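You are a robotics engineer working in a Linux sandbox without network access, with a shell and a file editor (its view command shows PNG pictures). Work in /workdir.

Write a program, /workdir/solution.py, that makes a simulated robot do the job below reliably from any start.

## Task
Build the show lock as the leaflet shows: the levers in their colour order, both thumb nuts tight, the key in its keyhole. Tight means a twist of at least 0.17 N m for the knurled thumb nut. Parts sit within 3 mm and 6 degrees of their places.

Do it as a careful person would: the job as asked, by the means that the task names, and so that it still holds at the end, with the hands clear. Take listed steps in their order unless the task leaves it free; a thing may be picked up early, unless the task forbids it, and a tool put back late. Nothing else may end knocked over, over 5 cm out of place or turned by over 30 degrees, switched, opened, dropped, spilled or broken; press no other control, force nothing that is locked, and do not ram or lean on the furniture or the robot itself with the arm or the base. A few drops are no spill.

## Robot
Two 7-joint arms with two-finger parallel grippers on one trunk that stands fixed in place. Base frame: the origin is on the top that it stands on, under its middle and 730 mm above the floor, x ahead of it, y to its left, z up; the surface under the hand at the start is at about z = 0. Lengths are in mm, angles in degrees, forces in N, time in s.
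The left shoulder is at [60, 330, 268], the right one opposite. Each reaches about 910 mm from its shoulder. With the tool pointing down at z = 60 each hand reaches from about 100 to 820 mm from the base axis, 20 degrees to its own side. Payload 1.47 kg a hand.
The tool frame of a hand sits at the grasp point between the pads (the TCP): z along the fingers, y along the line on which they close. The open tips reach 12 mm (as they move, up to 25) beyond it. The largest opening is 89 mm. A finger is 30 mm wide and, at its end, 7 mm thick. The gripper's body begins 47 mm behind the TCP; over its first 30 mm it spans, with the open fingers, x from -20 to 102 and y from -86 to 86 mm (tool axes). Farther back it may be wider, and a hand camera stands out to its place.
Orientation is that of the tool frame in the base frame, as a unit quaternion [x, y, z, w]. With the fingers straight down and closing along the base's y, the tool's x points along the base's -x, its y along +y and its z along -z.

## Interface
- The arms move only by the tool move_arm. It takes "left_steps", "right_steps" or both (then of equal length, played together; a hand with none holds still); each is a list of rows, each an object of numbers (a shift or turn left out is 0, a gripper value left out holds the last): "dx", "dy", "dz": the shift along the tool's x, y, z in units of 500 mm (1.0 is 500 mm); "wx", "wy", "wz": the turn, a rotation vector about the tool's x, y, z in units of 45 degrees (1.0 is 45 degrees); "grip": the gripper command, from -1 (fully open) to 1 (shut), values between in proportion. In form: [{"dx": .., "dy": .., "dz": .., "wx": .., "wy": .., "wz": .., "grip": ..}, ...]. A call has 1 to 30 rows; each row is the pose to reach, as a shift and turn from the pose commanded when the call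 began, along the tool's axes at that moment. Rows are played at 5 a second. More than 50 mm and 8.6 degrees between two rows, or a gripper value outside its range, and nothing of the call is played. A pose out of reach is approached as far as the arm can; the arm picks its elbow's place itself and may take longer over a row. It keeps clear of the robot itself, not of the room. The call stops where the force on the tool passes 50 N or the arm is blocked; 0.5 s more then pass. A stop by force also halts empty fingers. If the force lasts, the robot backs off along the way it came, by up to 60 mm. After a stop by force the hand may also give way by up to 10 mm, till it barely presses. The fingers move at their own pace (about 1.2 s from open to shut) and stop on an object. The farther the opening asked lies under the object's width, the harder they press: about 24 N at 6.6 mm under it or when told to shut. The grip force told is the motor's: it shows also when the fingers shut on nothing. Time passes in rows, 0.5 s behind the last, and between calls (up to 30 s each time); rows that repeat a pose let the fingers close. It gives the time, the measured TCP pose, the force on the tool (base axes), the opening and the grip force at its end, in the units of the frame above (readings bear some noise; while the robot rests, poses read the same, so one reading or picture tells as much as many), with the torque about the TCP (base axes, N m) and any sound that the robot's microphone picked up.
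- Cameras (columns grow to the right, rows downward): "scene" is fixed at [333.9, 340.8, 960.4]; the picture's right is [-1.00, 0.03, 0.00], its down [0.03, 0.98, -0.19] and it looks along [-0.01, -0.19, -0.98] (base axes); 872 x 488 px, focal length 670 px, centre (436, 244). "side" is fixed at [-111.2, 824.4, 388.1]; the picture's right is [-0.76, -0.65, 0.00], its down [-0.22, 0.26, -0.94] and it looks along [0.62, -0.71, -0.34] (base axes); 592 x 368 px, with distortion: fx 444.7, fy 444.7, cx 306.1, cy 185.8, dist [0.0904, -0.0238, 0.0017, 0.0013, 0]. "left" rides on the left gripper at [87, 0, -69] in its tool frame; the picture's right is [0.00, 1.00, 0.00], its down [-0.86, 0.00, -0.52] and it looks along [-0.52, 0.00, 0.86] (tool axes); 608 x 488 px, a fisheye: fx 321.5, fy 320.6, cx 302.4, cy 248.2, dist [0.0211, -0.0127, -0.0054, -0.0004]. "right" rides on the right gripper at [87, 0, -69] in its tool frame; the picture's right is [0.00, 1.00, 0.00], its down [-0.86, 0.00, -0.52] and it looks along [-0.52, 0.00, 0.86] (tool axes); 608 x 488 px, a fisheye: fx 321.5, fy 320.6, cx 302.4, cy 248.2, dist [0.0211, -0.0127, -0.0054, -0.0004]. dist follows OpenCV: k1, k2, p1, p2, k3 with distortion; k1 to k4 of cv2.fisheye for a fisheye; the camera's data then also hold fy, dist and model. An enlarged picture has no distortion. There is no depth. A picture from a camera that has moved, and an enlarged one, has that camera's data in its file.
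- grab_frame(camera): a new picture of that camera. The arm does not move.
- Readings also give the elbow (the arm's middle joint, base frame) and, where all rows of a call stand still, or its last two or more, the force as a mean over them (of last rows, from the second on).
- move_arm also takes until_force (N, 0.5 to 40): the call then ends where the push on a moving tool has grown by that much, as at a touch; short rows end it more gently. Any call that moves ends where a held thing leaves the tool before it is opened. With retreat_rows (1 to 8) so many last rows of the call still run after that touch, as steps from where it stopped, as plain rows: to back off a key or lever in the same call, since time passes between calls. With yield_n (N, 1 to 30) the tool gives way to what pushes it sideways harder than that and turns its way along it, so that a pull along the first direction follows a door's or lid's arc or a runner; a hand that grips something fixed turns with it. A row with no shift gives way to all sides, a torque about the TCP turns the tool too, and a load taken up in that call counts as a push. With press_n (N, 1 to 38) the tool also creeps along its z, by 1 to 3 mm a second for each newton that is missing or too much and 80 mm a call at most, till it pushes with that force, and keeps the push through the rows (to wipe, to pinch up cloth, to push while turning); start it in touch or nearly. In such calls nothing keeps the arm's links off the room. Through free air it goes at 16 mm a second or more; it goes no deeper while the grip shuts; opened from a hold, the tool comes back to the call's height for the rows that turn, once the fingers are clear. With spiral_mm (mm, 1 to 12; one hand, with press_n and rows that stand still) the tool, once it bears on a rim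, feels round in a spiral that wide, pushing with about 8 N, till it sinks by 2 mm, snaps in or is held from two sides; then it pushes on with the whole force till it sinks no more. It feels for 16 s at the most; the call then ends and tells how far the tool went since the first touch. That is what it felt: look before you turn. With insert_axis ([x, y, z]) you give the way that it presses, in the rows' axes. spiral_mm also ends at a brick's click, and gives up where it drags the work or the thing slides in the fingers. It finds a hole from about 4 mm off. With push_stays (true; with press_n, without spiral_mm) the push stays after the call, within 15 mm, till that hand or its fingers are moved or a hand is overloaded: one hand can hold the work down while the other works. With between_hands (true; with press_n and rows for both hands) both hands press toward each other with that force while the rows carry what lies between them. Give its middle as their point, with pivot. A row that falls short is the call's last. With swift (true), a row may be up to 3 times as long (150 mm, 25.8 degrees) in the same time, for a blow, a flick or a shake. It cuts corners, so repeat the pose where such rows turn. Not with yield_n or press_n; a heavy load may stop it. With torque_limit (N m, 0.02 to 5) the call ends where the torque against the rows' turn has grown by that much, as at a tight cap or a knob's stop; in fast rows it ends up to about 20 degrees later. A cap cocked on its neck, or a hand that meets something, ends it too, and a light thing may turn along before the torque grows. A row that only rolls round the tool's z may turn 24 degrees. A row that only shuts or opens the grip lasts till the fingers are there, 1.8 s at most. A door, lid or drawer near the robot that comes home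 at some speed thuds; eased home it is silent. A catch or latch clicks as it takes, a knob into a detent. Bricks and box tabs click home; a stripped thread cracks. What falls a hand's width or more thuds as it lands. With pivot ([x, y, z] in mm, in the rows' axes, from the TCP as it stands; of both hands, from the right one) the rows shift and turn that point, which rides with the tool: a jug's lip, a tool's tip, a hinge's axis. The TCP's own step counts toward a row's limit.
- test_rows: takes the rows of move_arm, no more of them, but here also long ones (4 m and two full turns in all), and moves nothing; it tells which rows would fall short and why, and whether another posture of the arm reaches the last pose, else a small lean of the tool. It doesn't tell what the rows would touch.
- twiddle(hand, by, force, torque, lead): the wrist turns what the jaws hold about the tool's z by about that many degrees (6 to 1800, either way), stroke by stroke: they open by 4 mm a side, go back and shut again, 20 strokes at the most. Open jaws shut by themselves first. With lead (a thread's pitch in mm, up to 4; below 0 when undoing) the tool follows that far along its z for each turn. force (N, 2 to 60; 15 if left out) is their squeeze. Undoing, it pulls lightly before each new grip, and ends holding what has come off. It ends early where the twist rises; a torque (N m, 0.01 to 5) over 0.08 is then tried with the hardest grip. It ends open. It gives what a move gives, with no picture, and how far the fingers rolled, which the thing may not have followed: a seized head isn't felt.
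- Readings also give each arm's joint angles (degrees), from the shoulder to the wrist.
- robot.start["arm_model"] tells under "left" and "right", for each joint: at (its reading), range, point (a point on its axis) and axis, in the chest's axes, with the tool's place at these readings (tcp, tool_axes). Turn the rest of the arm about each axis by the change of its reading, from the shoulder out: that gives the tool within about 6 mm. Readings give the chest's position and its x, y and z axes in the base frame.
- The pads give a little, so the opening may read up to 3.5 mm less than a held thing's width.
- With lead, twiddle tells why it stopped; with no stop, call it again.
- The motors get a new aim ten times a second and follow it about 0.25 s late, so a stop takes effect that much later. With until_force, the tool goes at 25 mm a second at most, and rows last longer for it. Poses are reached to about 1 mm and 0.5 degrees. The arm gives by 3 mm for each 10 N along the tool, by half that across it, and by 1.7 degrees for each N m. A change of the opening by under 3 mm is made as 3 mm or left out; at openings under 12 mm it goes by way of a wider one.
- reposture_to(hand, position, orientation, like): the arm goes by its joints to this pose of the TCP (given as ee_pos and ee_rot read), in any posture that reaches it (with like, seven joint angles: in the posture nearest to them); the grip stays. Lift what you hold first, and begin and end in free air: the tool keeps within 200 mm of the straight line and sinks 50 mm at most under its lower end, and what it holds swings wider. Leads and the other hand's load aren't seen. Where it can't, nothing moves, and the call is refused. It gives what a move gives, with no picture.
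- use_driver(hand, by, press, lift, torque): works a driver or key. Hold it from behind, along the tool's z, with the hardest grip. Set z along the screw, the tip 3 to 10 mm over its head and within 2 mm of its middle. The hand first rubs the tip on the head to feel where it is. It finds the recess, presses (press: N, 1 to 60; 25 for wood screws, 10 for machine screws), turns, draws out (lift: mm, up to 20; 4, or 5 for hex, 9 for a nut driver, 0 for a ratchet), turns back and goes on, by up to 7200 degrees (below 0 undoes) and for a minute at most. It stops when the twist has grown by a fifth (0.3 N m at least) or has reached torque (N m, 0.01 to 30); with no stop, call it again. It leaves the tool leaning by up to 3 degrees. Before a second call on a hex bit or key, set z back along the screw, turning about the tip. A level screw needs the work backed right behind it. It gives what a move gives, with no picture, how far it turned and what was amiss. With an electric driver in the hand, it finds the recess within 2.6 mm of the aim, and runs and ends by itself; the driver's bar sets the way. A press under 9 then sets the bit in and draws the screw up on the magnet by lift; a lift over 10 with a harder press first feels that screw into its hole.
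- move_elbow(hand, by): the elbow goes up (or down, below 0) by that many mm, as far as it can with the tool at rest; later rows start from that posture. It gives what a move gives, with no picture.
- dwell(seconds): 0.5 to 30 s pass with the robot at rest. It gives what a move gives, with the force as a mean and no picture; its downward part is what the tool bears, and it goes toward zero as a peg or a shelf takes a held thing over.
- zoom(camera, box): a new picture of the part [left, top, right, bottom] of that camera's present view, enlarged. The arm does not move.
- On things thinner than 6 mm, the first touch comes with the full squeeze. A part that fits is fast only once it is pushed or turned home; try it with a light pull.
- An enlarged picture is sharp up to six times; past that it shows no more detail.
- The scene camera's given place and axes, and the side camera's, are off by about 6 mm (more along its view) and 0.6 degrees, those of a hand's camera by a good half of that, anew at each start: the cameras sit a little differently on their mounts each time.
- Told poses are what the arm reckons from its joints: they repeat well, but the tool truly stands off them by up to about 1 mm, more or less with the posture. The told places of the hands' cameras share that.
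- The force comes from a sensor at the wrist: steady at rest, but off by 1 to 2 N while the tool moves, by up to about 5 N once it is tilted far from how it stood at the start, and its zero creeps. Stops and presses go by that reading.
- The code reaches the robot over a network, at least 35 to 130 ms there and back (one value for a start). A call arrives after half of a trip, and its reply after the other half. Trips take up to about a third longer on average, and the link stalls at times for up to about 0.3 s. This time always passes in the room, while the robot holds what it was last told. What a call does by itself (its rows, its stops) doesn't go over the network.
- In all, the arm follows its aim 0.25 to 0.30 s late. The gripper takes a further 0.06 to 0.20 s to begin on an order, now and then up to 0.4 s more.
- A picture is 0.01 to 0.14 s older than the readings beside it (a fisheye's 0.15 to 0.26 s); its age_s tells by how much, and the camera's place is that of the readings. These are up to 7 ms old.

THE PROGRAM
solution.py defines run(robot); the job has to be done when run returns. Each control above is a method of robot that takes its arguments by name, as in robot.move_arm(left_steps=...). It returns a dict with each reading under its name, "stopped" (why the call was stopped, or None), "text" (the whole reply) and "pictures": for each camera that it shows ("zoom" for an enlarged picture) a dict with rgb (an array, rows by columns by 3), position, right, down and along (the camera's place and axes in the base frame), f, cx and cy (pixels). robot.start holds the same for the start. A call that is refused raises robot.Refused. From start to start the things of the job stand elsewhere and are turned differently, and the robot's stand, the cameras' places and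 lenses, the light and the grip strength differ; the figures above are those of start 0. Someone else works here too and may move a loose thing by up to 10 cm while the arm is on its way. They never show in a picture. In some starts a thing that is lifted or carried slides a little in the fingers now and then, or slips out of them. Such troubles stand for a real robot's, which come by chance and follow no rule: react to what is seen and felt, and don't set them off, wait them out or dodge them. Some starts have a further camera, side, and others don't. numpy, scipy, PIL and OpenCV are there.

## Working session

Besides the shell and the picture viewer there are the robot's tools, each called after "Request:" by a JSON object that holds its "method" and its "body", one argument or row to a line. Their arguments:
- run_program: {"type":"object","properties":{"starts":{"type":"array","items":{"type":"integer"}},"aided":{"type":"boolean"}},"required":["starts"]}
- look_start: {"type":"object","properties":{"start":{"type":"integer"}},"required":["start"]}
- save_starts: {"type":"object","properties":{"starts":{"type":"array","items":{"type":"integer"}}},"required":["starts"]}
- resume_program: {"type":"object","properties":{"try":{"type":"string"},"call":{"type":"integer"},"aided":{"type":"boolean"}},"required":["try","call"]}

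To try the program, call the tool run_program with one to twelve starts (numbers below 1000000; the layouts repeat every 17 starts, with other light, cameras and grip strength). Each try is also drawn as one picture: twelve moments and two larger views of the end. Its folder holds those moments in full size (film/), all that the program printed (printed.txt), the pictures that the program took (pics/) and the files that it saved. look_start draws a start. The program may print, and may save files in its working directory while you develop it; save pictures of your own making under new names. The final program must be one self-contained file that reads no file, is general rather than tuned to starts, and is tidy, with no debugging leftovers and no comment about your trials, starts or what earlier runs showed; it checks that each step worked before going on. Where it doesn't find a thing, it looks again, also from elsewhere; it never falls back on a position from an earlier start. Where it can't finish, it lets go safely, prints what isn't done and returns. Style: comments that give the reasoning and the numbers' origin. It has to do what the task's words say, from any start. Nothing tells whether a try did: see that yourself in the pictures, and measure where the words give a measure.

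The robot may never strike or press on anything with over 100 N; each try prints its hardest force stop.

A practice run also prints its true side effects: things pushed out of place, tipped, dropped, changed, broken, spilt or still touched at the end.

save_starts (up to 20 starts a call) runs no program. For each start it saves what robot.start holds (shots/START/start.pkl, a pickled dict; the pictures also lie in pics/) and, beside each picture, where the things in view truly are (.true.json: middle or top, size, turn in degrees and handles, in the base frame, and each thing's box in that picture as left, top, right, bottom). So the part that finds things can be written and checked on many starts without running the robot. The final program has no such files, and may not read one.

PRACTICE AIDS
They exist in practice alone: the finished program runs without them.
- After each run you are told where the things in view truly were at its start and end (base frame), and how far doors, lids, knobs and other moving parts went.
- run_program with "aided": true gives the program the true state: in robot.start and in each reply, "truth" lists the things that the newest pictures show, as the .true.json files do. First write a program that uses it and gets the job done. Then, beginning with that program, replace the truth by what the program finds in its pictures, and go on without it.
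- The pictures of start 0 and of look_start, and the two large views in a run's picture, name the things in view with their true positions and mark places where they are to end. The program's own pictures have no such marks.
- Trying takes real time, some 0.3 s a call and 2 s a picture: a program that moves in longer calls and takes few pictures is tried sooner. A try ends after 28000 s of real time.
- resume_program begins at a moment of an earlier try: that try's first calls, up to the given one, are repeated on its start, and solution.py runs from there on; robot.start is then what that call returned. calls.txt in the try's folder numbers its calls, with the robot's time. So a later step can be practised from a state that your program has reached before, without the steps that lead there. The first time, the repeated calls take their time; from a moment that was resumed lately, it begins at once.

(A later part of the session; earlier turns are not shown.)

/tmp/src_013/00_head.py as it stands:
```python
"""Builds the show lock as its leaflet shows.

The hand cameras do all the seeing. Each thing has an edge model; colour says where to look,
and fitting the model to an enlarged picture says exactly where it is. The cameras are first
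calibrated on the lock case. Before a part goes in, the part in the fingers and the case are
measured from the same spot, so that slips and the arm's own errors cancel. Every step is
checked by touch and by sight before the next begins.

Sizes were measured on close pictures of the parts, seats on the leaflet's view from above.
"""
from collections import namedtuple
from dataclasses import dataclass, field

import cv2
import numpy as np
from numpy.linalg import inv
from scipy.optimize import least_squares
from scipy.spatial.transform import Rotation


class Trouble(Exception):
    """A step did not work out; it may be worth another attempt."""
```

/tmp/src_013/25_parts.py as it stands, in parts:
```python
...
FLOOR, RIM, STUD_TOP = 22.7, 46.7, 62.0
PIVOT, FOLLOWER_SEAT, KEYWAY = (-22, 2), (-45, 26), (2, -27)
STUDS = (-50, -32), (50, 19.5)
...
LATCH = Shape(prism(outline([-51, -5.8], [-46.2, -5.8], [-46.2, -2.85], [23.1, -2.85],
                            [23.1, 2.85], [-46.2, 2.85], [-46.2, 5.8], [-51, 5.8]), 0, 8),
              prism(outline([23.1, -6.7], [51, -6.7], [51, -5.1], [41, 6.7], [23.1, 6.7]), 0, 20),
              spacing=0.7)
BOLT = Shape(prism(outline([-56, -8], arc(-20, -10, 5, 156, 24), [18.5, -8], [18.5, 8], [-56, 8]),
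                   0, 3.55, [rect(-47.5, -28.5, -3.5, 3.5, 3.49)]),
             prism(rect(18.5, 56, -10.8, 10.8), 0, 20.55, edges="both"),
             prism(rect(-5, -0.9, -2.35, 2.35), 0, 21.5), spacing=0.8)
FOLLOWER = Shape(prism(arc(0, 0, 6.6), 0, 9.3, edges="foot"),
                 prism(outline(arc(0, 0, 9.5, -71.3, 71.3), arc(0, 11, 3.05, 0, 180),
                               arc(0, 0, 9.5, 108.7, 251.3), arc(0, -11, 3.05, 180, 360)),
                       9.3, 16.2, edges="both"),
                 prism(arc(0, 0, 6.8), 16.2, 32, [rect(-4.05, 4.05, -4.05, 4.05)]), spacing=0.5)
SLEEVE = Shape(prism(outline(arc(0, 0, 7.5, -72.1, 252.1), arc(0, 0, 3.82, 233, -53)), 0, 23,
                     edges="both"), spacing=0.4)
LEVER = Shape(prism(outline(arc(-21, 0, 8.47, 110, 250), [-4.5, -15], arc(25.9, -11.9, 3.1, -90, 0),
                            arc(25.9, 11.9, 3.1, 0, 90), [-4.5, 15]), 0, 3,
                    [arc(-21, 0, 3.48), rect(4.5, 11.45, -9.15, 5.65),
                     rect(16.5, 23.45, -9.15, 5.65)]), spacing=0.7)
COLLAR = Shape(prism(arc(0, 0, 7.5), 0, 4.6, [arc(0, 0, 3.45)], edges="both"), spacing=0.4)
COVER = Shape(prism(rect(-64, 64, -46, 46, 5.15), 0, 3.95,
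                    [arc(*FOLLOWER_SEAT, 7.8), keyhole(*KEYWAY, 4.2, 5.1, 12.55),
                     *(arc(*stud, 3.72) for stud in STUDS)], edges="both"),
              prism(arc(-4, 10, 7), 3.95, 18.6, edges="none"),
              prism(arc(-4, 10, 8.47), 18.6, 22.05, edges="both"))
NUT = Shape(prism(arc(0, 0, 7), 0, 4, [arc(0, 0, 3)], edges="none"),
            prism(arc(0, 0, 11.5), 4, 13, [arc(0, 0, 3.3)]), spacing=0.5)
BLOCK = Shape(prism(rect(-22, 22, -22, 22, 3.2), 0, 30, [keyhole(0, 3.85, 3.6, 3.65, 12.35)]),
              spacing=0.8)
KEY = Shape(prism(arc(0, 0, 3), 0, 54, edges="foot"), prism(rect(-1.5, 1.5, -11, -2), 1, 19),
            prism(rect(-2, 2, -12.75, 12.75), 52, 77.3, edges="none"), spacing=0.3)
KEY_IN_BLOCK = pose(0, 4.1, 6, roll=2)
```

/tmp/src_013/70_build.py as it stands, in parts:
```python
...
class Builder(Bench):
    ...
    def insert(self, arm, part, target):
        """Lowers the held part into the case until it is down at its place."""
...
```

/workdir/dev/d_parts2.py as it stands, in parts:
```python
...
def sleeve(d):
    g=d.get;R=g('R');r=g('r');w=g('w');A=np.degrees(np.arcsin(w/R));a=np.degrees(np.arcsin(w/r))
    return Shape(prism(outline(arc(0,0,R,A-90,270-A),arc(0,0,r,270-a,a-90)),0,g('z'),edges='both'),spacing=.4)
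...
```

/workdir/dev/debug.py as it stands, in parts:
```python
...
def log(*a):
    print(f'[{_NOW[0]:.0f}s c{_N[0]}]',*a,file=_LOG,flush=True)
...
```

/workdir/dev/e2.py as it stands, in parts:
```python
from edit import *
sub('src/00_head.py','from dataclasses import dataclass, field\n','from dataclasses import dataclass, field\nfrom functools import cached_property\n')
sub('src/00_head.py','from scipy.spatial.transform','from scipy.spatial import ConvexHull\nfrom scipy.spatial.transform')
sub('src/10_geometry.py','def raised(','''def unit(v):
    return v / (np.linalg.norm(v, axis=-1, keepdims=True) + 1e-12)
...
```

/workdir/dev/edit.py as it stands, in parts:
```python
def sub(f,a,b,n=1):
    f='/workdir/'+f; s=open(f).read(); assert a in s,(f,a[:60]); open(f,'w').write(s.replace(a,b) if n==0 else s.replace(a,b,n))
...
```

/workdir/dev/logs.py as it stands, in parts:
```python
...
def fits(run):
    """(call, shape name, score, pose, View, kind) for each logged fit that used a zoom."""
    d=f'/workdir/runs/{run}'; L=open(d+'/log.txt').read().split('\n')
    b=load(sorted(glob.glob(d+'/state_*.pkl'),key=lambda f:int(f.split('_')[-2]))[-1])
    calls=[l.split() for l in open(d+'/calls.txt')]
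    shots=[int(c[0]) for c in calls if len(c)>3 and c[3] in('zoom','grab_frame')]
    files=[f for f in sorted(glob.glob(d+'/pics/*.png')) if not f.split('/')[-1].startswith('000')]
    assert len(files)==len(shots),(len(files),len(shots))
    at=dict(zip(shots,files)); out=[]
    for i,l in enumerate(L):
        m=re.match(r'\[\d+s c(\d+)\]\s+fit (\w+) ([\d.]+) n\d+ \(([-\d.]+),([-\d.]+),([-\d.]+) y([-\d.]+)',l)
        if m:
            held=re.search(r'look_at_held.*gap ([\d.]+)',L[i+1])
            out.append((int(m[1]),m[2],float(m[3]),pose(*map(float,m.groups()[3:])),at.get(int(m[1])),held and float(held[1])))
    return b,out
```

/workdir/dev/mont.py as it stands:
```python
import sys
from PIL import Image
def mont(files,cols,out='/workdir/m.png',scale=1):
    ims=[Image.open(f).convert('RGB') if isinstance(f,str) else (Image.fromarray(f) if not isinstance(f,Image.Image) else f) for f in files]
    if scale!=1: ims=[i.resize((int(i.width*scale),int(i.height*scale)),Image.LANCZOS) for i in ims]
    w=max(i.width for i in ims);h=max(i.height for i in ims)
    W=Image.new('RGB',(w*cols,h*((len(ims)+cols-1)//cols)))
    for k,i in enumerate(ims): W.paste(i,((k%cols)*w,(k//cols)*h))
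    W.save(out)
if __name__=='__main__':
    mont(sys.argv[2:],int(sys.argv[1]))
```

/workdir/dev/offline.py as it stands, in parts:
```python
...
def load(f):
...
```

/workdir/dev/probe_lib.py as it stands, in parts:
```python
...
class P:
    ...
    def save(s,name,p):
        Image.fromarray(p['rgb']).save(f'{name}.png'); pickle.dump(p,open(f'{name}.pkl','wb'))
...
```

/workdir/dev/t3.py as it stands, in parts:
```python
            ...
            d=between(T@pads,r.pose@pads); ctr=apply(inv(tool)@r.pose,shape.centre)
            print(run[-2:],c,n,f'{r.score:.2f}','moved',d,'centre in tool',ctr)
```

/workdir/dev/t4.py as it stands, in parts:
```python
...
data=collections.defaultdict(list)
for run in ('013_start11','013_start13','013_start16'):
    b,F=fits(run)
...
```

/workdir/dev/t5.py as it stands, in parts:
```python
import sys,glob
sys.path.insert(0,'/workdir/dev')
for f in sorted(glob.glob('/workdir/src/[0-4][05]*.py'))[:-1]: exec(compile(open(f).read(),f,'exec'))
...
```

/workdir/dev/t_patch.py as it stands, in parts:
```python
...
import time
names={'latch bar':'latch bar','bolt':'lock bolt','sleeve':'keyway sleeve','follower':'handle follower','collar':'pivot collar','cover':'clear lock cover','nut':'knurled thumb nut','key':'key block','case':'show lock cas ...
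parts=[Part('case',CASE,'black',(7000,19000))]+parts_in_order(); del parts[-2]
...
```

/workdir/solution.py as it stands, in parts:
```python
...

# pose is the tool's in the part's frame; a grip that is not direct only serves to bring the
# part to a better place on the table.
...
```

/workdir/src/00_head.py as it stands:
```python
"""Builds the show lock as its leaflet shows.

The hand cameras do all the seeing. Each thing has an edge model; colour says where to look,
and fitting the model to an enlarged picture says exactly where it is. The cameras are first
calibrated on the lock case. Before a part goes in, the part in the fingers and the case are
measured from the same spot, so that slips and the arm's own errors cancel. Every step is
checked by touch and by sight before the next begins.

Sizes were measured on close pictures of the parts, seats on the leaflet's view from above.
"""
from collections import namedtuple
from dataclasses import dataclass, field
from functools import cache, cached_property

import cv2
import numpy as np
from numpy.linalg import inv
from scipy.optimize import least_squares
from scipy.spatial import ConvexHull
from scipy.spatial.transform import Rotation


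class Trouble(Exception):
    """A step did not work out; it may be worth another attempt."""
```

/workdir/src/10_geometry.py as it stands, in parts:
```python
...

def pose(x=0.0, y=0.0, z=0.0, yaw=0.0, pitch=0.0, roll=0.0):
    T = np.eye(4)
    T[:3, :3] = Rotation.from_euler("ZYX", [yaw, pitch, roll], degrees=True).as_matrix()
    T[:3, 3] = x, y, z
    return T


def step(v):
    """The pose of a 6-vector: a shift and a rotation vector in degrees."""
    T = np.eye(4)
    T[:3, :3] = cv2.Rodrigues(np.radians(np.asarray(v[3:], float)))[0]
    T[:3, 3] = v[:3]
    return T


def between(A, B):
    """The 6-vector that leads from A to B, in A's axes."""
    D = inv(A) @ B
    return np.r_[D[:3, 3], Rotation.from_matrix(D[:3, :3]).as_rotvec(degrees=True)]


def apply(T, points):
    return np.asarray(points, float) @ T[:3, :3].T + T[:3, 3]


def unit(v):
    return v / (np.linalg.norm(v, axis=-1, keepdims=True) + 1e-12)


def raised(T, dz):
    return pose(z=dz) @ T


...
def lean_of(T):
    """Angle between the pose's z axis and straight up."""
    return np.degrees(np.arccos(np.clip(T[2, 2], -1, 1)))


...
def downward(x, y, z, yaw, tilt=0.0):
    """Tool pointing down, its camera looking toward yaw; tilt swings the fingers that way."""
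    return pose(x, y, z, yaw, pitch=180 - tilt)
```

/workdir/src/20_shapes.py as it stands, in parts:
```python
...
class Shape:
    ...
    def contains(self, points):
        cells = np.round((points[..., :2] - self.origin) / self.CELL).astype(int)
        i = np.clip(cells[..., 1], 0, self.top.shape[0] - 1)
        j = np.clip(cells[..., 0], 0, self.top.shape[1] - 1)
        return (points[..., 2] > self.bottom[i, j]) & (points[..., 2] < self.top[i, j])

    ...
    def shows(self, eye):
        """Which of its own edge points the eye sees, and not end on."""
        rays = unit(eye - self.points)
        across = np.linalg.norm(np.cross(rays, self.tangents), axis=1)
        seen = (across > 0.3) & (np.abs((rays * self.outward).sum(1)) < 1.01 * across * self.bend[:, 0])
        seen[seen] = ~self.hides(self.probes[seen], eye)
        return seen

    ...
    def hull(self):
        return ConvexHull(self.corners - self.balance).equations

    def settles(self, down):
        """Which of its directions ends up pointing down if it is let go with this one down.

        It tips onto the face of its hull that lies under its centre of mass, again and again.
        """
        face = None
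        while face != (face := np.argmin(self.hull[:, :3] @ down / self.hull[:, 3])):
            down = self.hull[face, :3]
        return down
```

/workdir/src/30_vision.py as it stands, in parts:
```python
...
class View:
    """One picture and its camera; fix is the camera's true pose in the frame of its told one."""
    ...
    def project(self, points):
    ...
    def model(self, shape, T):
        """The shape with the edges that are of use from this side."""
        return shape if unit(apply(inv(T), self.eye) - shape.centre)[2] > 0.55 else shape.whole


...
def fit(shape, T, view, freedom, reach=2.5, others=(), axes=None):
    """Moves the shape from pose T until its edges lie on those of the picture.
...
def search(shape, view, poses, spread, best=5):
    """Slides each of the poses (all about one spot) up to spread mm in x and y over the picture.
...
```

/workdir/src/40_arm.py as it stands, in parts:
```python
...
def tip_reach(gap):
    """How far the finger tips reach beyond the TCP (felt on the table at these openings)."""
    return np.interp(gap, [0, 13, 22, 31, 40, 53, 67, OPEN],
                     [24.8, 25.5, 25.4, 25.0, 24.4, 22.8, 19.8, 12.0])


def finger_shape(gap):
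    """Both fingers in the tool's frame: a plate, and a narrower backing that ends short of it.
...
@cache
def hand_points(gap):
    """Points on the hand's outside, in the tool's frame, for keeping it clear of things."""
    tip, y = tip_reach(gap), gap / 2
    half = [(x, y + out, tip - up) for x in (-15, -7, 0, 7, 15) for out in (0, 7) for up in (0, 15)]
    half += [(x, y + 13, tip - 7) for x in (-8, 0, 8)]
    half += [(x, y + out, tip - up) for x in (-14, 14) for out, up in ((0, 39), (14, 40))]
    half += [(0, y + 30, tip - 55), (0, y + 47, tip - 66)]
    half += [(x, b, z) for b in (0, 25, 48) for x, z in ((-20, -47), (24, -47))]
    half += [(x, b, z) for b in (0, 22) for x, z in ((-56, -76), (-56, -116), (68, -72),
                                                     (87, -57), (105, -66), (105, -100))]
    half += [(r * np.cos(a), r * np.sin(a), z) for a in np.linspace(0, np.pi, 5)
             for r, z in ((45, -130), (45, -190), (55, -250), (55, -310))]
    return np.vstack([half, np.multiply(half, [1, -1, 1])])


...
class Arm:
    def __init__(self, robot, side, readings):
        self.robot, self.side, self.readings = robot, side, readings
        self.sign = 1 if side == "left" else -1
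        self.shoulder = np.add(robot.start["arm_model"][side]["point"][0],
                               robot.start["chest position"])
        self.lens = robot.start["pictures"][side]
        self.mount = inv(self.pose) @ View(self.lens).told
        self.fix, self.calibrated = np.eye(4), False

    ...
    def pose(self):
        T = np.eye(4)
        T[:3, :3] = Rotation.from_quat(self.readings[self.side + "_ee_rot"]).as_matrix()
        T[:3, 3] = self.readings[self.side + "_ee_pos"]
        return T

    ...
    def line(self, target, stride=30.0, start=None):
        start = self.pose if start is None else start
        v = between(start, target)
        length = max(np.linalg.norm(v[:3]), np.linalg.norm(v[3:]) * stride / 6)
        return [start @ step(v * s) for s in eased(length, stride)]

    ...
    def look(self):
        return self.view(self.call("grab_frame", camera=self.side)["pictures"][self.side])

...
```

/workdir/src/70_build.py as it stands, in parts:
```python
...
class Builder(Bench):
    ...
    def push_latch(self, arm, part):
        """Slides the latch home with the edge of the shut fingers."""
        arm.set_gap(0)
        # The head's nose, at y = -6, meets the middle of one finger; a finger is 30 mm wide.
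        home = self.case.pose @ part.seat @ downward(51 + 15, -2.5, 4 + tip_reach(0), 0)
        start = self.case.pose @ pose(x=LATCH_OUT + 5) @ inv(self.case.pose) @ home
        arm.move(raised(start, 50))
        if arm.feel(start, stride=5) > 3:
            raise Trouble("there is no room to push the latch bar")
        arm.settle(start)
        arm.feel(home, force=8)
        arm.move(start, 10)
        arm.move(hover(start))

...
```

```bash
cd /workdir; cat > dev/t6.py <<'EOF'
import sys; sys.path.insert(0,'/workdir/dev')
import glob,re,time,zlib,json,pickle
for f in sorted(glob.glob('/workdir/src/[0-3]*.py'))+['/workdir/src/40_arm.py']: exec(compile(open(f).read(),f,'exec'))
from PIL import Image
from mont import mont
np.set_printoptions(suppress=True,linewidth=200,precision=2)
def pic(f):
    p=json.load(open(f.replace('.png','.json'))); p['rgb']=np.array(Image.open(f).convert('RGB'))
    for k in ('position','right','down','along'): p[k]=np.array(p[k],float)
    return p
def overlay(v,things,scale=1,col=((255,0,255),(0,255,255),(255,255,0))):
    im=cv2.resize(v.picture['rgb'],None,fx=scale,fy=scale,interpolation=cv2.INTER_CUBIC)
    for k,(s,T) in enumerate(things):
        m=v.shows(s,T,[t for j,t in enumerate(things) if j!=k])
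        for u in v.project(apply(T,s.points[m]))*scale:
            im[int(u[1]),int(u[0])]=col[k%3]; im[int(u[1]),int(u[0])-1]=col[k%3]
    return im
def fits(run):
    d=f'/workdir/runs/{run}'; L=open(d+'/log.txt').read().split('\n')
    st=pickle.loads(zlib.decompress(open(sorted(glob.glob(d+'/state_*.pkl'),key=lambda f:int(f.split('_')[-2]))[-1],'rb').read()))
    calls=[l.split() for l in open(d+'/calls.txt')]
    shots=[int(c[0]) for c in calls if len(c)>3 and c[3] in('zoom','grab_frame')]
    files=[f for f in sorted(glob.glob(d+'/pics/*.png')) if not f.split('/')[-1].startswith('000')]
    at=dict(zip(shots,files)); out=[]
    for i,l in enumerate(L):
        m=re.match(r'\[\d+s c(\d+)\]\s+fit (\w+) ([\d.]+) n\d+ \(([-\d.]+),([-\d.]+),([-\d.]+) y([-\d.]+)',l)
        if m:
            held=re.search(r'look_at_held.*gap ([\d.]+)',L[i+1])
            out.append((int(m[1]),m[2],float(m[3]),pose(*map(float,m.groups()[3:])),at.get(int(m[1])),held and float(held[1])))
    return st,out
if __name__=='__main__':
    ims=[]
    for run in ('013_start11','013_start16'):
        st,F=fits(run); arm=st['arms']['left']
        for c,name,sc,T,f,gap in F:
            if name=='CASE' or f is None: continue
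            p=pic(f); v=View(p,arm['fix'])
            if gap: v.blockers=[(finger_shape(gap),v.told@inv(arm['mount']))]
            S=globals()[name]; t=time.time()
            r=fit(v.model(S,T),pose(0.5,-0.5)@T,v,(9,9,0.5,0.5,0.5,9))
            if run[-2:]=='11' or name in('KEY','BLOCK','NUT'): print(c,name,sc,f'{r.score:.2f}',between(T,r.pose),gap,f'{time.time()-t:.2f}s', v.model(S,T) is S)
            if name=='BLOCK':
                K=r.pose@KEY_IN_BLOCK
                k=fit(v.model(KEY,K),K,v,(1,1,1,2,2,5),others=[(BLOCK,r.pose)]); print('   key',f'{k.score:.2f}',between(K,k.pose)); ims.append(overlay(v,[(v.model(KEY,K),k.pose),(BLOCK,r.pose)]))
            if name=='KEY': ims.append(overlay(v,[(v.model(KEY,T),r.pose)]))
    ims=[cv2.resize(i,(450,450)) for i in ims[:8]]; ims+=[ims[0]*0]*(8-len(ims))
    Image.fromarray(np.vstack([np.hstack(ims[:4]),np.hstack(ims[4:])])).save('/tmp/k.png')
EOF
python3 dev/t6.py
```

```text
77 LATCH 0.92 0.92 [ 0.03 -0.06 -0.12 -0.01 -0.01 -0.03] None 0.01s True
85 LATCH 0.81 0.82 [-0.02  0.02 -0.01 -0.19  0.22 -0.02] 14.0 0.01s True
90 LATCH 0.78 0.88 [ 0.04  0.21  0.01 -0.2   0.06  0.16] 14.0 0.01s True
108 LATCH 0.96 0.95 [-0.05 -0.02  0.04 -0.02  0.09  0.04] None 0.01s True
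114 BOLT 0.84 0.97 [-0.33  0.31 -0.75  0.53 -0.22  0.03] None 0.02s True
123 BOLT 0.79 0.90 [-0.82  1.05 -1.01  0.23 -0.19  0.35] 37.8 0.02s True
128 BOLT 0.88 0.89 [-0.83  1.05 -0.96  0.44 -0.18  0.48] 37.8 0.02s True
136 BOLT 0.94 0.94 [ 0.03  0.09 -0.25  0.55 -0.32  0.19] None 0.02s True
142 SLEEVE 0.98 0.98 [ 0.01  0.14 -0.24  0.12 -0.18 -0.01] None 0.01s True
151 SLEEVE 0.9 0.89 [-0.    0.06 -0.14  0.04 -0.2  -0.11] 14.8 0.01s True
156 SLEEVE 0.83 0.74 [-0.05 -0.    0.13 -0.39 -0.26  1.79] 14.8 0.01s True
164 SLEEVE 0.99 0.98 [ 0.01  0.03 -0.18  0.19 -0.02  0.03] None 0.01s True
170 FOLLOWER 0.97 0.98 [-0.02 -0.1   0.01 -0.21 -0.16  0.02] None 0.02s True
179 FOLLOWER 0.91 0.83 [ 0.05 -0.1  -0.   -0.24  0.17 -0.28] 14.0 0.02s True
184 FOLLOWER 0.85 0.74 [ 0.01 -0.13 -0.07 -0.25 -0.04 -0.25] 14.0 0.02s True
192 FOLLOWER 0.98 0.98 [-0.01  0.02  0.08 -0.22 -0.26 -0.04] None 0.02s True
198 LEVER 0.9 0.90 [ 0.05 -0.02 -0.05 -0.05  0.02  0.03] None 0.01s True
207 LEVER 0.81 0.86 [-0.08  0.02  0.11 -0.19 -0.05  0.01] 30.0 0.01s True
212 LEVER 0.88 0.88 [-0.09 -0.02  0.09 -0.12 -0.16 -0.02] 30.0 0.01s True
220 LEVER 0.9 0.89 [-0.02  0.04  0.05 -0.08  0.07 -0.03] None 0.01s True
226 LEVER 0.96 0.96 [-0.02 -0.04 -0.01 -0.09  0.1   0.04] None 0.01s True
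236 LEVER 0.89 0.93 [ 0.05  0.02 -0.09 -0.02  0.09 -0.01] 30.0 0.01s True
241 LEVER 0.88 0.91 [-0.01  0.04  0.04 -0.12 -0.23 -0.05] 30.0 0.01s True
249 LEVER 0.96 0.93 [ 0.   -0.01  0.1  -0.08 -0.01 -0.04] None 0.01s True
255 LEVER 0.88 0.88 [-0.01 -0.01 -0.02 -0.08  0.12 -0.  ] None 0.01s True
264 LEVER 0.83 0.78 [ 0.07 -0.02 -0.1  -0.13  0.03  0.04] 30.0 0.01s True
269 LEVER 0.8 0.80 [ 0.05 -0.01  0.01 -0.07  0.07 -0.03] 30.0 0.01s True
277 LEVER 0.87 0.85 [-0.03  0.03  0.12 -0.04  0.08 -0.03] None 0.01s True
283 LEVER 0.92 0.92 [-0.02 -0.01  0.01 -0.05  0.   -0.01] None 0.01s True
291 LEVER 0.76 0.74 [-0.09  0.01  0.15 -0.23 -0.1   0.07] 30.0 0.01s True
296 LEVER 0.91 0.92 [-0.02 -0.01  0.03 -0.13 -0.19  0.01] 30.0 0.01s True
304 LEVER 0.93 0.91 [ 0.02  0.03  0.1  -0.05 -0.03 -0.03] None 0.01s True
310 LEVER 0.96 0.96 [-0.05  0.02 -0.01 -0.06  0.06  0.03] None 0.01s True
319 LEVER 0.87 0.86 [-0.    0.04 -0.11 -0.15  0.03 -0.02] 30.0 0.01s True
324 LEVER 0.91 0.96 [ 0.02  0.03  0.07 -0.13 -0.12  0.  ] 30.0 0.01s True
331 LEVER 0.97 0.97 [-0.08  0.02  0.14 -0.05  0.07 -0.02] None 0.01s True
337 COLLAR 0.98 0.98 [ 0.02  0.02 -0.    0.09 -0.01  0.97] None 0.01s True
346 COLLAR 0.82 0.95 [-0.03  0.27 -0.19  0.07 -0.01  0.73] 14.8 0.01s True
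351 COLLAR 0.87 0.99 [ 0.01  0.21 -0.2   0.01 -0.02  0.38] 14.8 0.01s True
358 COLLAR 0.98 0.98 [-0.06 -0.03  0.04  0.14  0.    0.93] None 0.01s True
364 COVER 0.83 0.83 [-0.05  0.01  0.07  0.02 -0.66 -0.05] None 0.02s True
372 COVER 0.86 0.86 [-0.03 -0.03  0.02 -0.8   0.62  0.04] 16.4 0.02s True
377 COVER 0.84 0.86 [ 0.01 -0.04 -0.02 -0.08  0.1   0.04] 16.4 0.02s True
386 COVER 0.81 0.80 [-0.03 -0.04  0.03 -0.19 -0.1  -0.  ] None 0.02s True
392 NUT 0.08 0.08 [ 1.49 -0.19  0.    0.    0.   -1.07] None 0.01s True
402 NUT 0.92 0.93 [-0.    0.08 -0.07 -0.06 -0.02  0.06] None 0.01s True
410 NUT 0.87 0.86 [-0.05  0.11 -0.02  0.05 -0.07 -0.39] 23.0 0.01s True
415 NUT 0.9 0.94 [-0.08 -0.15  0.15  0.05 -0.04  0.02] 23.0 0.01s True
426 NUT 0.92 0.87 [ 0.   -0.24  0.62  0.37  0.04 -0.11] None 0.01s True
432 NUT 0.97 0.94 [-0.02 -0.03 -0.05  0.03 -0.03 -0.89] None 0.01s True
441 NUT 0.93 0.89 [-0.08 -0.03 -0.01 -0.11  0.21 -1.43] 24.2 0.01s True
446 NUT 0.9 0.93 [0.54 0.03 0.44 0.15 0.47 0.7 ] 24.2 0.01s True
461 NUT 0.92 0.91 [ 0.23  0.05 -0.13 -0.02 -0.11 -0.19] None 0.01s True
468 BLOCK 0.95 0.95 [-0.03  0.03  0.05  0.08 -0.03  0.04] None 0.01s True
   key 0.87 [-0.09 -0.14 -0.04 -0.32  0.13 -0.72]
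479 KEY 0.81 0.96 [ 0.05  0.61  0.07 -0.02 -0.45  0.98] 3.9 0.01s True
484 KEY 0.79 0.99 [-0.01  0.11 -0.01 -0.01 -0.31 -3.23] 3.9 0.01s True
491 KEY 0.64 0.86 [-0.17 -0.54  0.   -0.21 -0.35  1.54] None 0.01s True
405 NUT 0.91 0.92 [ 0.06  0.05  0.09  0.01  0.   -0.68] None 0.01s True
415 NUT 0.8 0.88 [ 0.16 -0.12  0.17  0.28  0.19  0.42] 22.8 0.01s True
420 NUT 0.8 0.89 [-0.   -0.12 -0.03  0.24 -0.05  0.65] 22.8 0.01s True
431 NUT 0.91 0.91 [ 0.05  0.02 -0.    0.01 -0.06  0.5 ] None 0.01s True
438 NUT 0.86 0.87 [-0.03  0.03  0.07  0.01 -0.01  0.05] None 0.01s True
449 NUT 0.87 0.86 [ 0.03 -0.03 -0.03  0.05 -0.12  0.36] 23.8 0.01s True
454 NUT 0.89 0.93 [-0.04  0.13  0.14  0.02  0.06  0.53] 23.8 0.01s True
464 NUT 0.95 0.92 [ 0.04  0.14  0.59 -0.3  -0.16  0.5 ] None 0.01s True
470 BLOCK 0.95 0.95 [ 0.08 -0.03 -0.09  0.13  0.02  0.05] None 0.01s True
   key 0.94 [-0.05 -0.1  -0.15  0.15  0.11  0.19]
481 KEY 0.97 0.96 [ 0.    0.03 -0.04 -0.08  0.04 -0.03] 4.0 0.01s True
486 KEY 0.93 0.94 [-0.04  0.06  0.07  0.04  0.15  0.46] 4.0 0.01s True
495 KEY 0.0 0.72 [ 0.53  0.43 -0.1   0.05 -0.36  1.21] None 0.02s True
```

View /tmp/k.png

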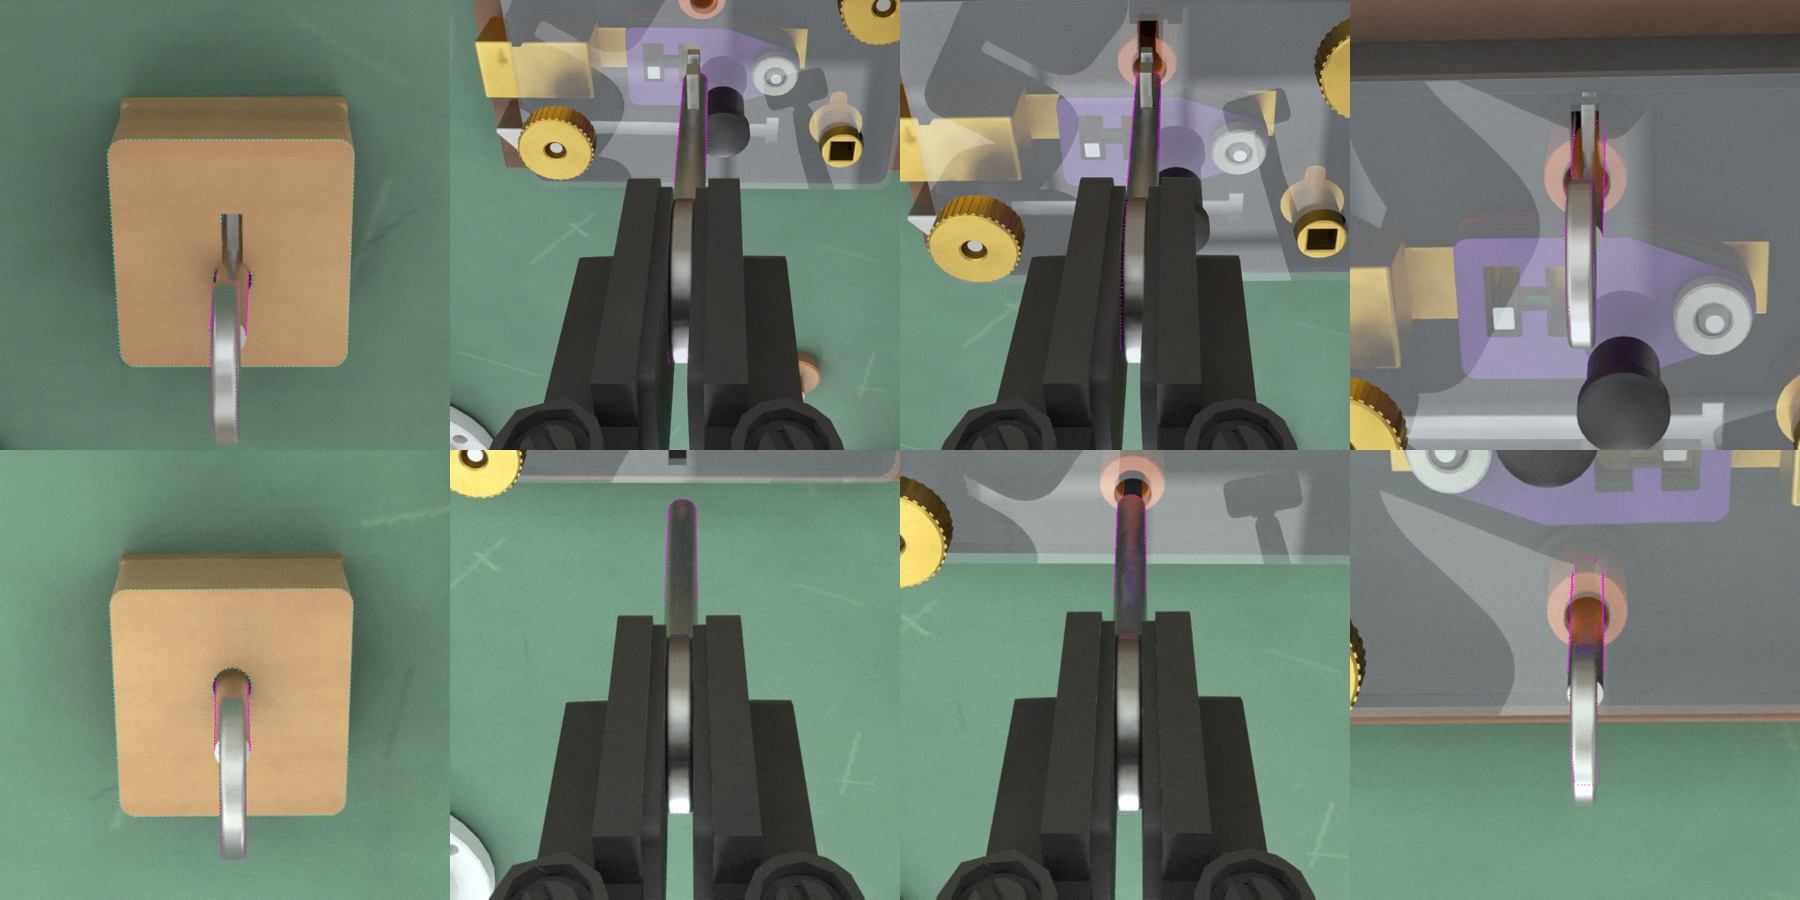

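```bash
cd /workdir
python3 - <<'EOF'
import sys; sys.path.insert(0,'dev')
from edit import *
sub('src/00_head.py',"from functools import cache, cached_property\n","from functools import cache, cached_property\nfrom itertools import product\n")
sub('src/10_geometry.py','''def raised(T, dz):''','''def angle(a, b):
    return np.degrees(np.arccos(np.clip(unit(a) @ unit(b), -1, 1)))


def raised(T, dz):''')
sub('src/10_geometry.py','''    return np.degrees(np.arccos(np.clip(T[2, 2], -1, 1)))''','''    return angle(T[:3, 2], UP)''')
sub('src/10_geometry.py','''def pose(x=0.0''','''UP = np.array([0.0, 0.0, 1.0])


def pose(x=0.0''')
sub('src/20_shapes.py','''            down = self.hull[face, :3]
        return down
''','''            down = self.hull[face, :3]
        return down

    def lowest(self, T):
        return apply(T, self.corners)[:, 2].min()

    def laid(self, T, down):
        """T, turned so that this direction of the shape points down, and set on the table."""
        axis = np.cross(T[:3, :3] @ down, -UP) + [1e-9, 0, 0]
        middle = pose(*apply(T, self.centre))
        T = middle @ step(np.r_[0, 0, 0, unit(axis) * angle(T[:3, :3] @ down, -UP)]) @ inv(middle) @ T
        return raised(T, -self.lowest(T))
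''')
EOF
cat > src/45_job.py <<'EOF'
# ---------------------------------------------------------------------------------------
# The job: which parts, in what order, where they go and how they are held
# ---------------------------------------------------------------------------------------

# pose is the tool's in the part's frame; the penalty ranks grips that would all do.
Grip = namedtuple("Grip", "pose width penalty", defaults=(0.0,))
# A place where the pads can close on a part, across its x, y or z, or on a round section.
Pinch = namedtuple("Pinch", "point across width")
X, Y, Z, ROUND = 0, 1, 2, None
ALL_ROUND = range(0, 360, 20)
# Any farther, and the camera (positive tilts) or the gripper's body would meet the table.
TILTS = (0, 15, -15, 25, 35, -30, -45, -55)


def grips(x, y, tip, width, yaws, penalty=0.0):
    """Upright grips with the finger tips at (x, y, tip)."""
    return [Grip(downward(x, y, tip + tip_reach(width), yaw), width, penalty) for yaw in yaws]


@dataclass(eq=False)
class Part:
    name: str
    shape: Shape
    colour: str
    patch: tuple             # least and greatest area of that colour, seen from above
    period: int = 360        # it is the same after this turn; 0 if it is round
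    rests: tuple = (0,)      # heights at which it waits
    seat: np.ndarray = None  # its place in the case
    entry: float = 0.0       # height of its underside just above what it has to go into or over
    grips: list = field(default_factory=list)    # those that it can be put in with
    pinches: list = field(default_factory=list)  # for moving it to a better place first
    flips: bool = False      # it is the same upside down
    pose: np.ndarray = None  # on the table, or in the case once it is seated
    seated: bool = False
    last_seen: np.ndarray = None
    failed: list = field(default_factory=list)   # tool poses from which it could not be taken

    @property
    def turns(self):
        return range(0, 360, self.period) if self.period else ALL_ROUND

    def off_upright(self, down):
        turn = angle(down, -UP)
        return min(turn, 180 - turn) if self.flips else turn

    def pinch_grips(self):
        """Ways to pinch it however it lies, with the tool tilted about its closing line."""
        floor = self.shape.lowest(self.pose)
        for point, across, width in self.pinches:
            point, axis = apply(self.pose, point), self.pose[:3, Z if across is ROUND else across]
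            bearing = np.degrees(np.arctan2(axis[1], axis[0]))
            if across is ROUND:
                yaws = ALL_ROUND if abs(axis[2]) > 0.95 else (bearing, bearing + 180)
            else:
                yaws = (bearing - 90, bearing + 90) if abs(axis[2]) < 0.35 else ()
            room = point[2] - floor - 0.8
            for yaw, tilt, x in product(yaws, TILTS, (0, -10, 10)):
                # The point lies x off the pads' middle, and as deep in as their low corner lets it.
                a = np.radians(tilt)
                depth = min(9, (room - (15 - np.sign(a) * x) * abs(np.sin(a))) / np.cos(a))
                if depth >= min(3, room):
                    grip = inv(self.pose) @ downward(*point, yaw, tilt) @ pose(
                        -x, 0, depth - tip_reach(width))
                    if not self.shape.contains(apply(grip, pad_points(width))).any():
                        yield Grip(grip, width, abs(tilt) / 10 + abs(x) / 10 + (9 - depth) / 2)


def parts_in_order():
    parts = [
        # No finger fits between latch and wall, so it is held where its head sticks out.
        Part("latch bar", LATCH, "steel", (300, 1800), seat=pose(25, 33, FLOOR), entry=RIM + 3,
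             grips=grips(43, 0, 3, 13.4, [0]),
             pinches=[Pinch((31, 0, 10), Y, 13.4), Pinch((31, 0, 10), Z, 20),
                      Pinch((37, -4, 10), X, 27.9), Pinch((37, -4, 16), X, 27.9)]),
        # The pivot stands at the very end of the bolt's slot; 0.3 mm inward gives it room.
        Part("bolt", BOLT, "brass", (1300, 4000), seat=pose(21.7, 2, FLOOR), entry=RIM + 3,
             grips=grips(37.25, 0, 7, 37.4, [90, 270]),
             pinches=[Pinch((30, 0, 10.6), Y, 21.6), Pinch((34, 0, 10.6), Z, 20),
                      Pinch((37.2, 0, 11), X, 37.4), Pinch((37.2, 0, 16), X, 37.4)]),
        # Holding the sleeve 3 mm off centre keeps the fingers from the wall.
        Part("sleeve", SLEEVE, "copper", (50, 600), seat=pose(*KEYWAY, FLOOR), entry=FLOOR + 7,
             grips=grips(0, 3, 13, 15, [90, 270]), flips=True,
             pinches=[Pinch((0, 0, z), ROUND, 15) for z in (4.5, 11.5, 18.5)]),
        Part("follower", FOLLOWER, "brass", (130, 900), 180, seat=pose(*FOLLOWER_SEAT, FLOOR),
             entry=FLOOR + 7, grips=grips(0, 0, 25.3, 13.6, ALL_ROUND),
             pinches=[Pinch((0, 0, z), ROUND, 13.6) for z in (3, 25, 29)])]
    # Levers are held at the window end, where the fingers miss the sleeve. On their ribs the
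    # finger tips can reach below them.
    for layer, name in enumerate(("red", "blue", "gold", "green", "purple")):
        parts.append(Part(name + " lever", LEVER, name.replace("gold", "brass"), (700, 2200),
                          rests=(18, 0), seat=pose(-1, 2, FLOOR + 3.55 + 3 * layer), entry=RIM + 3,
                          grips=grips(27, 0, -1.5, 30, [0, 180]) + grips(27, 0, 0.3, 30, [0, 180], 9),
                          pinches=[Pinch((10, 0, 1.5), Y, 30)]))
    parts += [
        Part("collar", COLLAR, "steel", (40, 330), 0, (18, 0), pose(*PIVOT, FLOOR + 18.55), RIM + 3,
             grips(0, 0, 0.8, 15, ALL_ROUND), [Pinch((0, 0, 2.5), ROUND, 15),
                                               Pinch((0, 0, 2.5), Z, 4.6)], True),
        Part("cover", COVER, "black", (130, 750), rests=(18, 9, 0), seat=pose(0, 0, RIM + 0.1),
             entry=STUD_TOP + 3, grips=grips(-4, 10, 8, 17, [0, 180]),
             pinches=[Pinch((-4, 10, 17), ROUND, 17)])]
    parts += [Part("nut", NUT, "brass", (250, 750), 0, seat=pose(*stud, RIM + 4.05),
                   entry=STUD_TOP + 3, grips=grips(0, 0, 4.5, 23, ALL_ROUND),
                   pinches=[Pinch((0, 0, 8.5), ROUND, 23)]) for stud in STUDS]
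    # The key's weight is all on its bit's side; with its foot that way too, it stands straight.
    return parts + [Part("key", KEY, "steel", (200, 1000), entry=RIM + 8,
                         seat=pose(KEYWAY[0], KEYWAY[1] - 0.5, FLOOR),
                         grips=grips(0, 0, 57, 4, [90, 270]))]


EOF
python3 - <<'EOF'
import sys; sys.path.insert(0,'/workdir/dev')
from edit import *
sub('src/40_arm.py','''@cache
def hand_points(gap):''','''@cache
def pad_points(gap):
    """Points just inside both fingers' plates, in the tool's frame."""
    return np.array([(x, side * (gap / 2 + out), tip_reach(gap) - up) for x, side, out, up
                     in product(np.arange(-15, 16, 2.5), (1, -1), (0.8, 5), np.arange(0, 40, 2.5))])


@cache
def hand_points(gap):''')
EOF
python3 - <<'EOF'
import json,glob
for s in range(17):
    for f in glob.glob(f'/workdir/shots/{s}/pics/*side.json'): print(s,json.load(open(f))['position'],end='; ')
print()
f=glob.glob('/workdir/shots/13/pics/*scene.true.json')[0]
for t in json.load(open(f))['things']: print(t['name'],t['centre'],t.get('size'),t.get('turn'))
EOF
grep -n "left the tool" -B6 -A3 runs/013_start13/log.txt | cut -c1-420 | head -30; grep -n twiddle runs/013_start11/log.txt | cut -c1-420
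```

```text
0 [-111.2, 824.4, 388.1]; 1 [-48.7, 1015.1, 462.6]; 2 [56.0, 1007.4, 510.0]; 3 [620.3, -553.2, 395.6]; 4 [-13.3, 872.1, 443.7]; 5 [80.2, 1001.2, 333.1]; 6 [158.8, 1067.8, 340.8]; 7 [-1.4, 951.2, 401.7]; 8 [386.9, 934.8, 386.6]; 9 [389.0, 986.0, 366.0]; 10 [116.8, -643.3, 491.3]; 11 [108.6, 860.0, 436.3]; 12 [564.7, -566.7, 451.2]; 13 [495.6, -617.2, 525.3]; 14 [46.7, 1023.1, 312.6]; 15 [314.8, -665.9, 308.9]; 16 [28.5, 899.3, 392.2]; 
show lock case [242.0, 117.0, 31.0] [170.0, 124.0, 62.0] None
lock bolt [296.0, 230.0, 10.0] [112.0, 22.0, 20.0] None
red lock lever [487.0, 219.0, 20.0] [58.0, 30.0, 3.0] None
blue lock lever [487.0, 115.0, 20.0] [58.0, 30.0, 3.0] None
gold lock lever [487.0, 11.0, 20.0] [58.0, 30.0, 3.0] None
green lock lever [487.0, 167.0, 20.0] [58.0, 30.0, 3.0] None
purple lock lever [487.0, 63.0, 20.0] [58.0, 30.0, 3.0] None
pivot collar [235.0, -60.0, 21.0] [15.0, 14.0, 5.0] None
latch bar [327.0, 316.0, 10.0] [102.0, 14.0, 20.0] None
handle follower [118.0, 70.0, 16.0] [19.0, 28.0, 32.0] None
keyway sleeve [172.0, -55.0, 12.0] [15.0, 15.0, 23.0] None
clear lock cover [376.0, -79.0, 30.0] [128.0, 92.0, 23.0] None
show lock key [488.0, 298.0, 45.0] [6.0, 26.0, 78.0] None
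knurled thumb nut [416.0, 364.0, 7.0] [24.0, 23.0, 13.0] None
knurled thumb nut [412.0, 163.0, 7.0] [24.0, 23.0, 13.0] None
show lock leaflet [646.0, 75.0, 133.0] [420.0, 193.0, 265.0] None
267-[820s c448]   fit NUT 0.90 n185 (291.1,150.8,51.1 y-39.0 l0.5)
268-[820s c450] plan === nut (416.2,363.7,-0.1 y1.0 l0.0) left pick [  5. 358.  27.  -4.  -0.  -0.  -0.] place [-60. 267.  79.   1.]
269-[826s c452] travel left [  5. 359. 142.  -5.] J [ 18. -16. -24. 147.  -8.  47.   2.] elbow [ 35. 360. 563.]
270-[828s c454]   fit NUT 0.89 n185 (416.0,363.4,-0.2 y-0.2 l0.0)
271-[832s c456] feel left -0.50 off [-0.19 -0.39 -0.5  -0.15 -0.22 -0.07] F [-0.3, -0.3, 0.2]
272-[834s c457] settle [ 0.21 -0.29  0.4   0.3   0.01  0.04]
273:[837s c459]    move_arm {} | stopped in row 8 (left hand): the held thing left the tool; the commanded pose is now the measured one [415.8, 363.6, 96.6] F [-0.6, -0.3, 0.2] M [0.06, -0.13, 0.02] gap 0.0
274-[837s c459] Traceback (most recent call last):
275-  File "solution.py", line 1390, in run
276-    try: _run(_Robot(robot))
--
292-           ~~~~~~~~~^^^^^^^^^^^^^^^^^
293-  File "solution.py", line 1181, in take
294-    arm.run(arm.line(up, 6) + arm.line(up @ pose(z=12 - HOVER), start=up))
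295-    ~~~~~~~^^^^^^^^^^^^^^^^^^^^^^^^^^^^^^^^^^^^^^^^^^^^^^^^^^^^^^^^^^^^^^^
296-  File "solution.py", line 557, in run
297-    raise Trouble(f"the {self.side} arm was stopped: {stopped}")
298:<run_path>.Trouble: the left arm was stopped: stopped in row 8 (left hand): the held thing left the tool; the commanded pose is now the measured one
299-
256:[638s c419]    twiddle {'hand': 'left', 'by': 1800, 'force': 15, 'torque': 0.25, 'lead': 1.0} | fingers rolled: 1060.0 strokes: 7 [383.8, 81.0, 80.5] F [0.2, 0.6, 0.3] M [-0.08, 0.02, 0.01] gap 34.7
257:[698s c420]    twiddle {'hand': 'left', 'by': 1800, 'force': 15, 'torque': 0.25, 'lead': 1.0} | fingers rolled: 900.0 strokes: 6 [384.8, 81.0, 76.6] F [0.2, 0.6, 0.2] M [-0.09, 0.02, 0.01] gap 34.7
258:[741s c421]    twiddle {'hand': 'left', 'by': 1800, 'force': 15, 'torque': 0.25, 'lead': 1.0} | fingers rolled: 364.0 strokes: 5 stopped: the twist at the wrist rose to the torque asked for [384.6, 81.0, 76.6] F [0.4, 0.6, 0.5] M [-0.08, 0.06, 0.0] gap 34.7
279:[842s c454]    twiddle {'hand': 'left', 'by': 1800, 'force': 15, 'torque': 0.25, 'lead': 1.0} | fingers rolled: 1060.0 strokes: 7 [334.6, 181.6, 79.9] F [0.6, 0.8, 0.2] M [-0.12, 0.08, -0.01] gap 36.3
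280:[901s c455]    twiddle {'hand': 'left', 'by': 1800, 'force': 15, 'torque': 0.25, 'lead': 1.0} | fingers rolled: 900.0 strokes: 6 [334.5, 181.7, 76.7] F [0.7, 0.6, 0.5] M [-0.07, 0.09, -0.01] gap 35.9
281:[934s c456]    twiddle {'hand': 'left', 'by': 1800, 'force': 15, 'torque': 0.25, 'lead': 1.0} | fingers rolled: 184.0 strokes: 4 stopped: the twist at the wrist rose to the torque asked for [334.9, 181.6, 76.7] F [0.4, 0.5, 0.2] M [-0.06, 0.07, -0.01] gap 34.7
```

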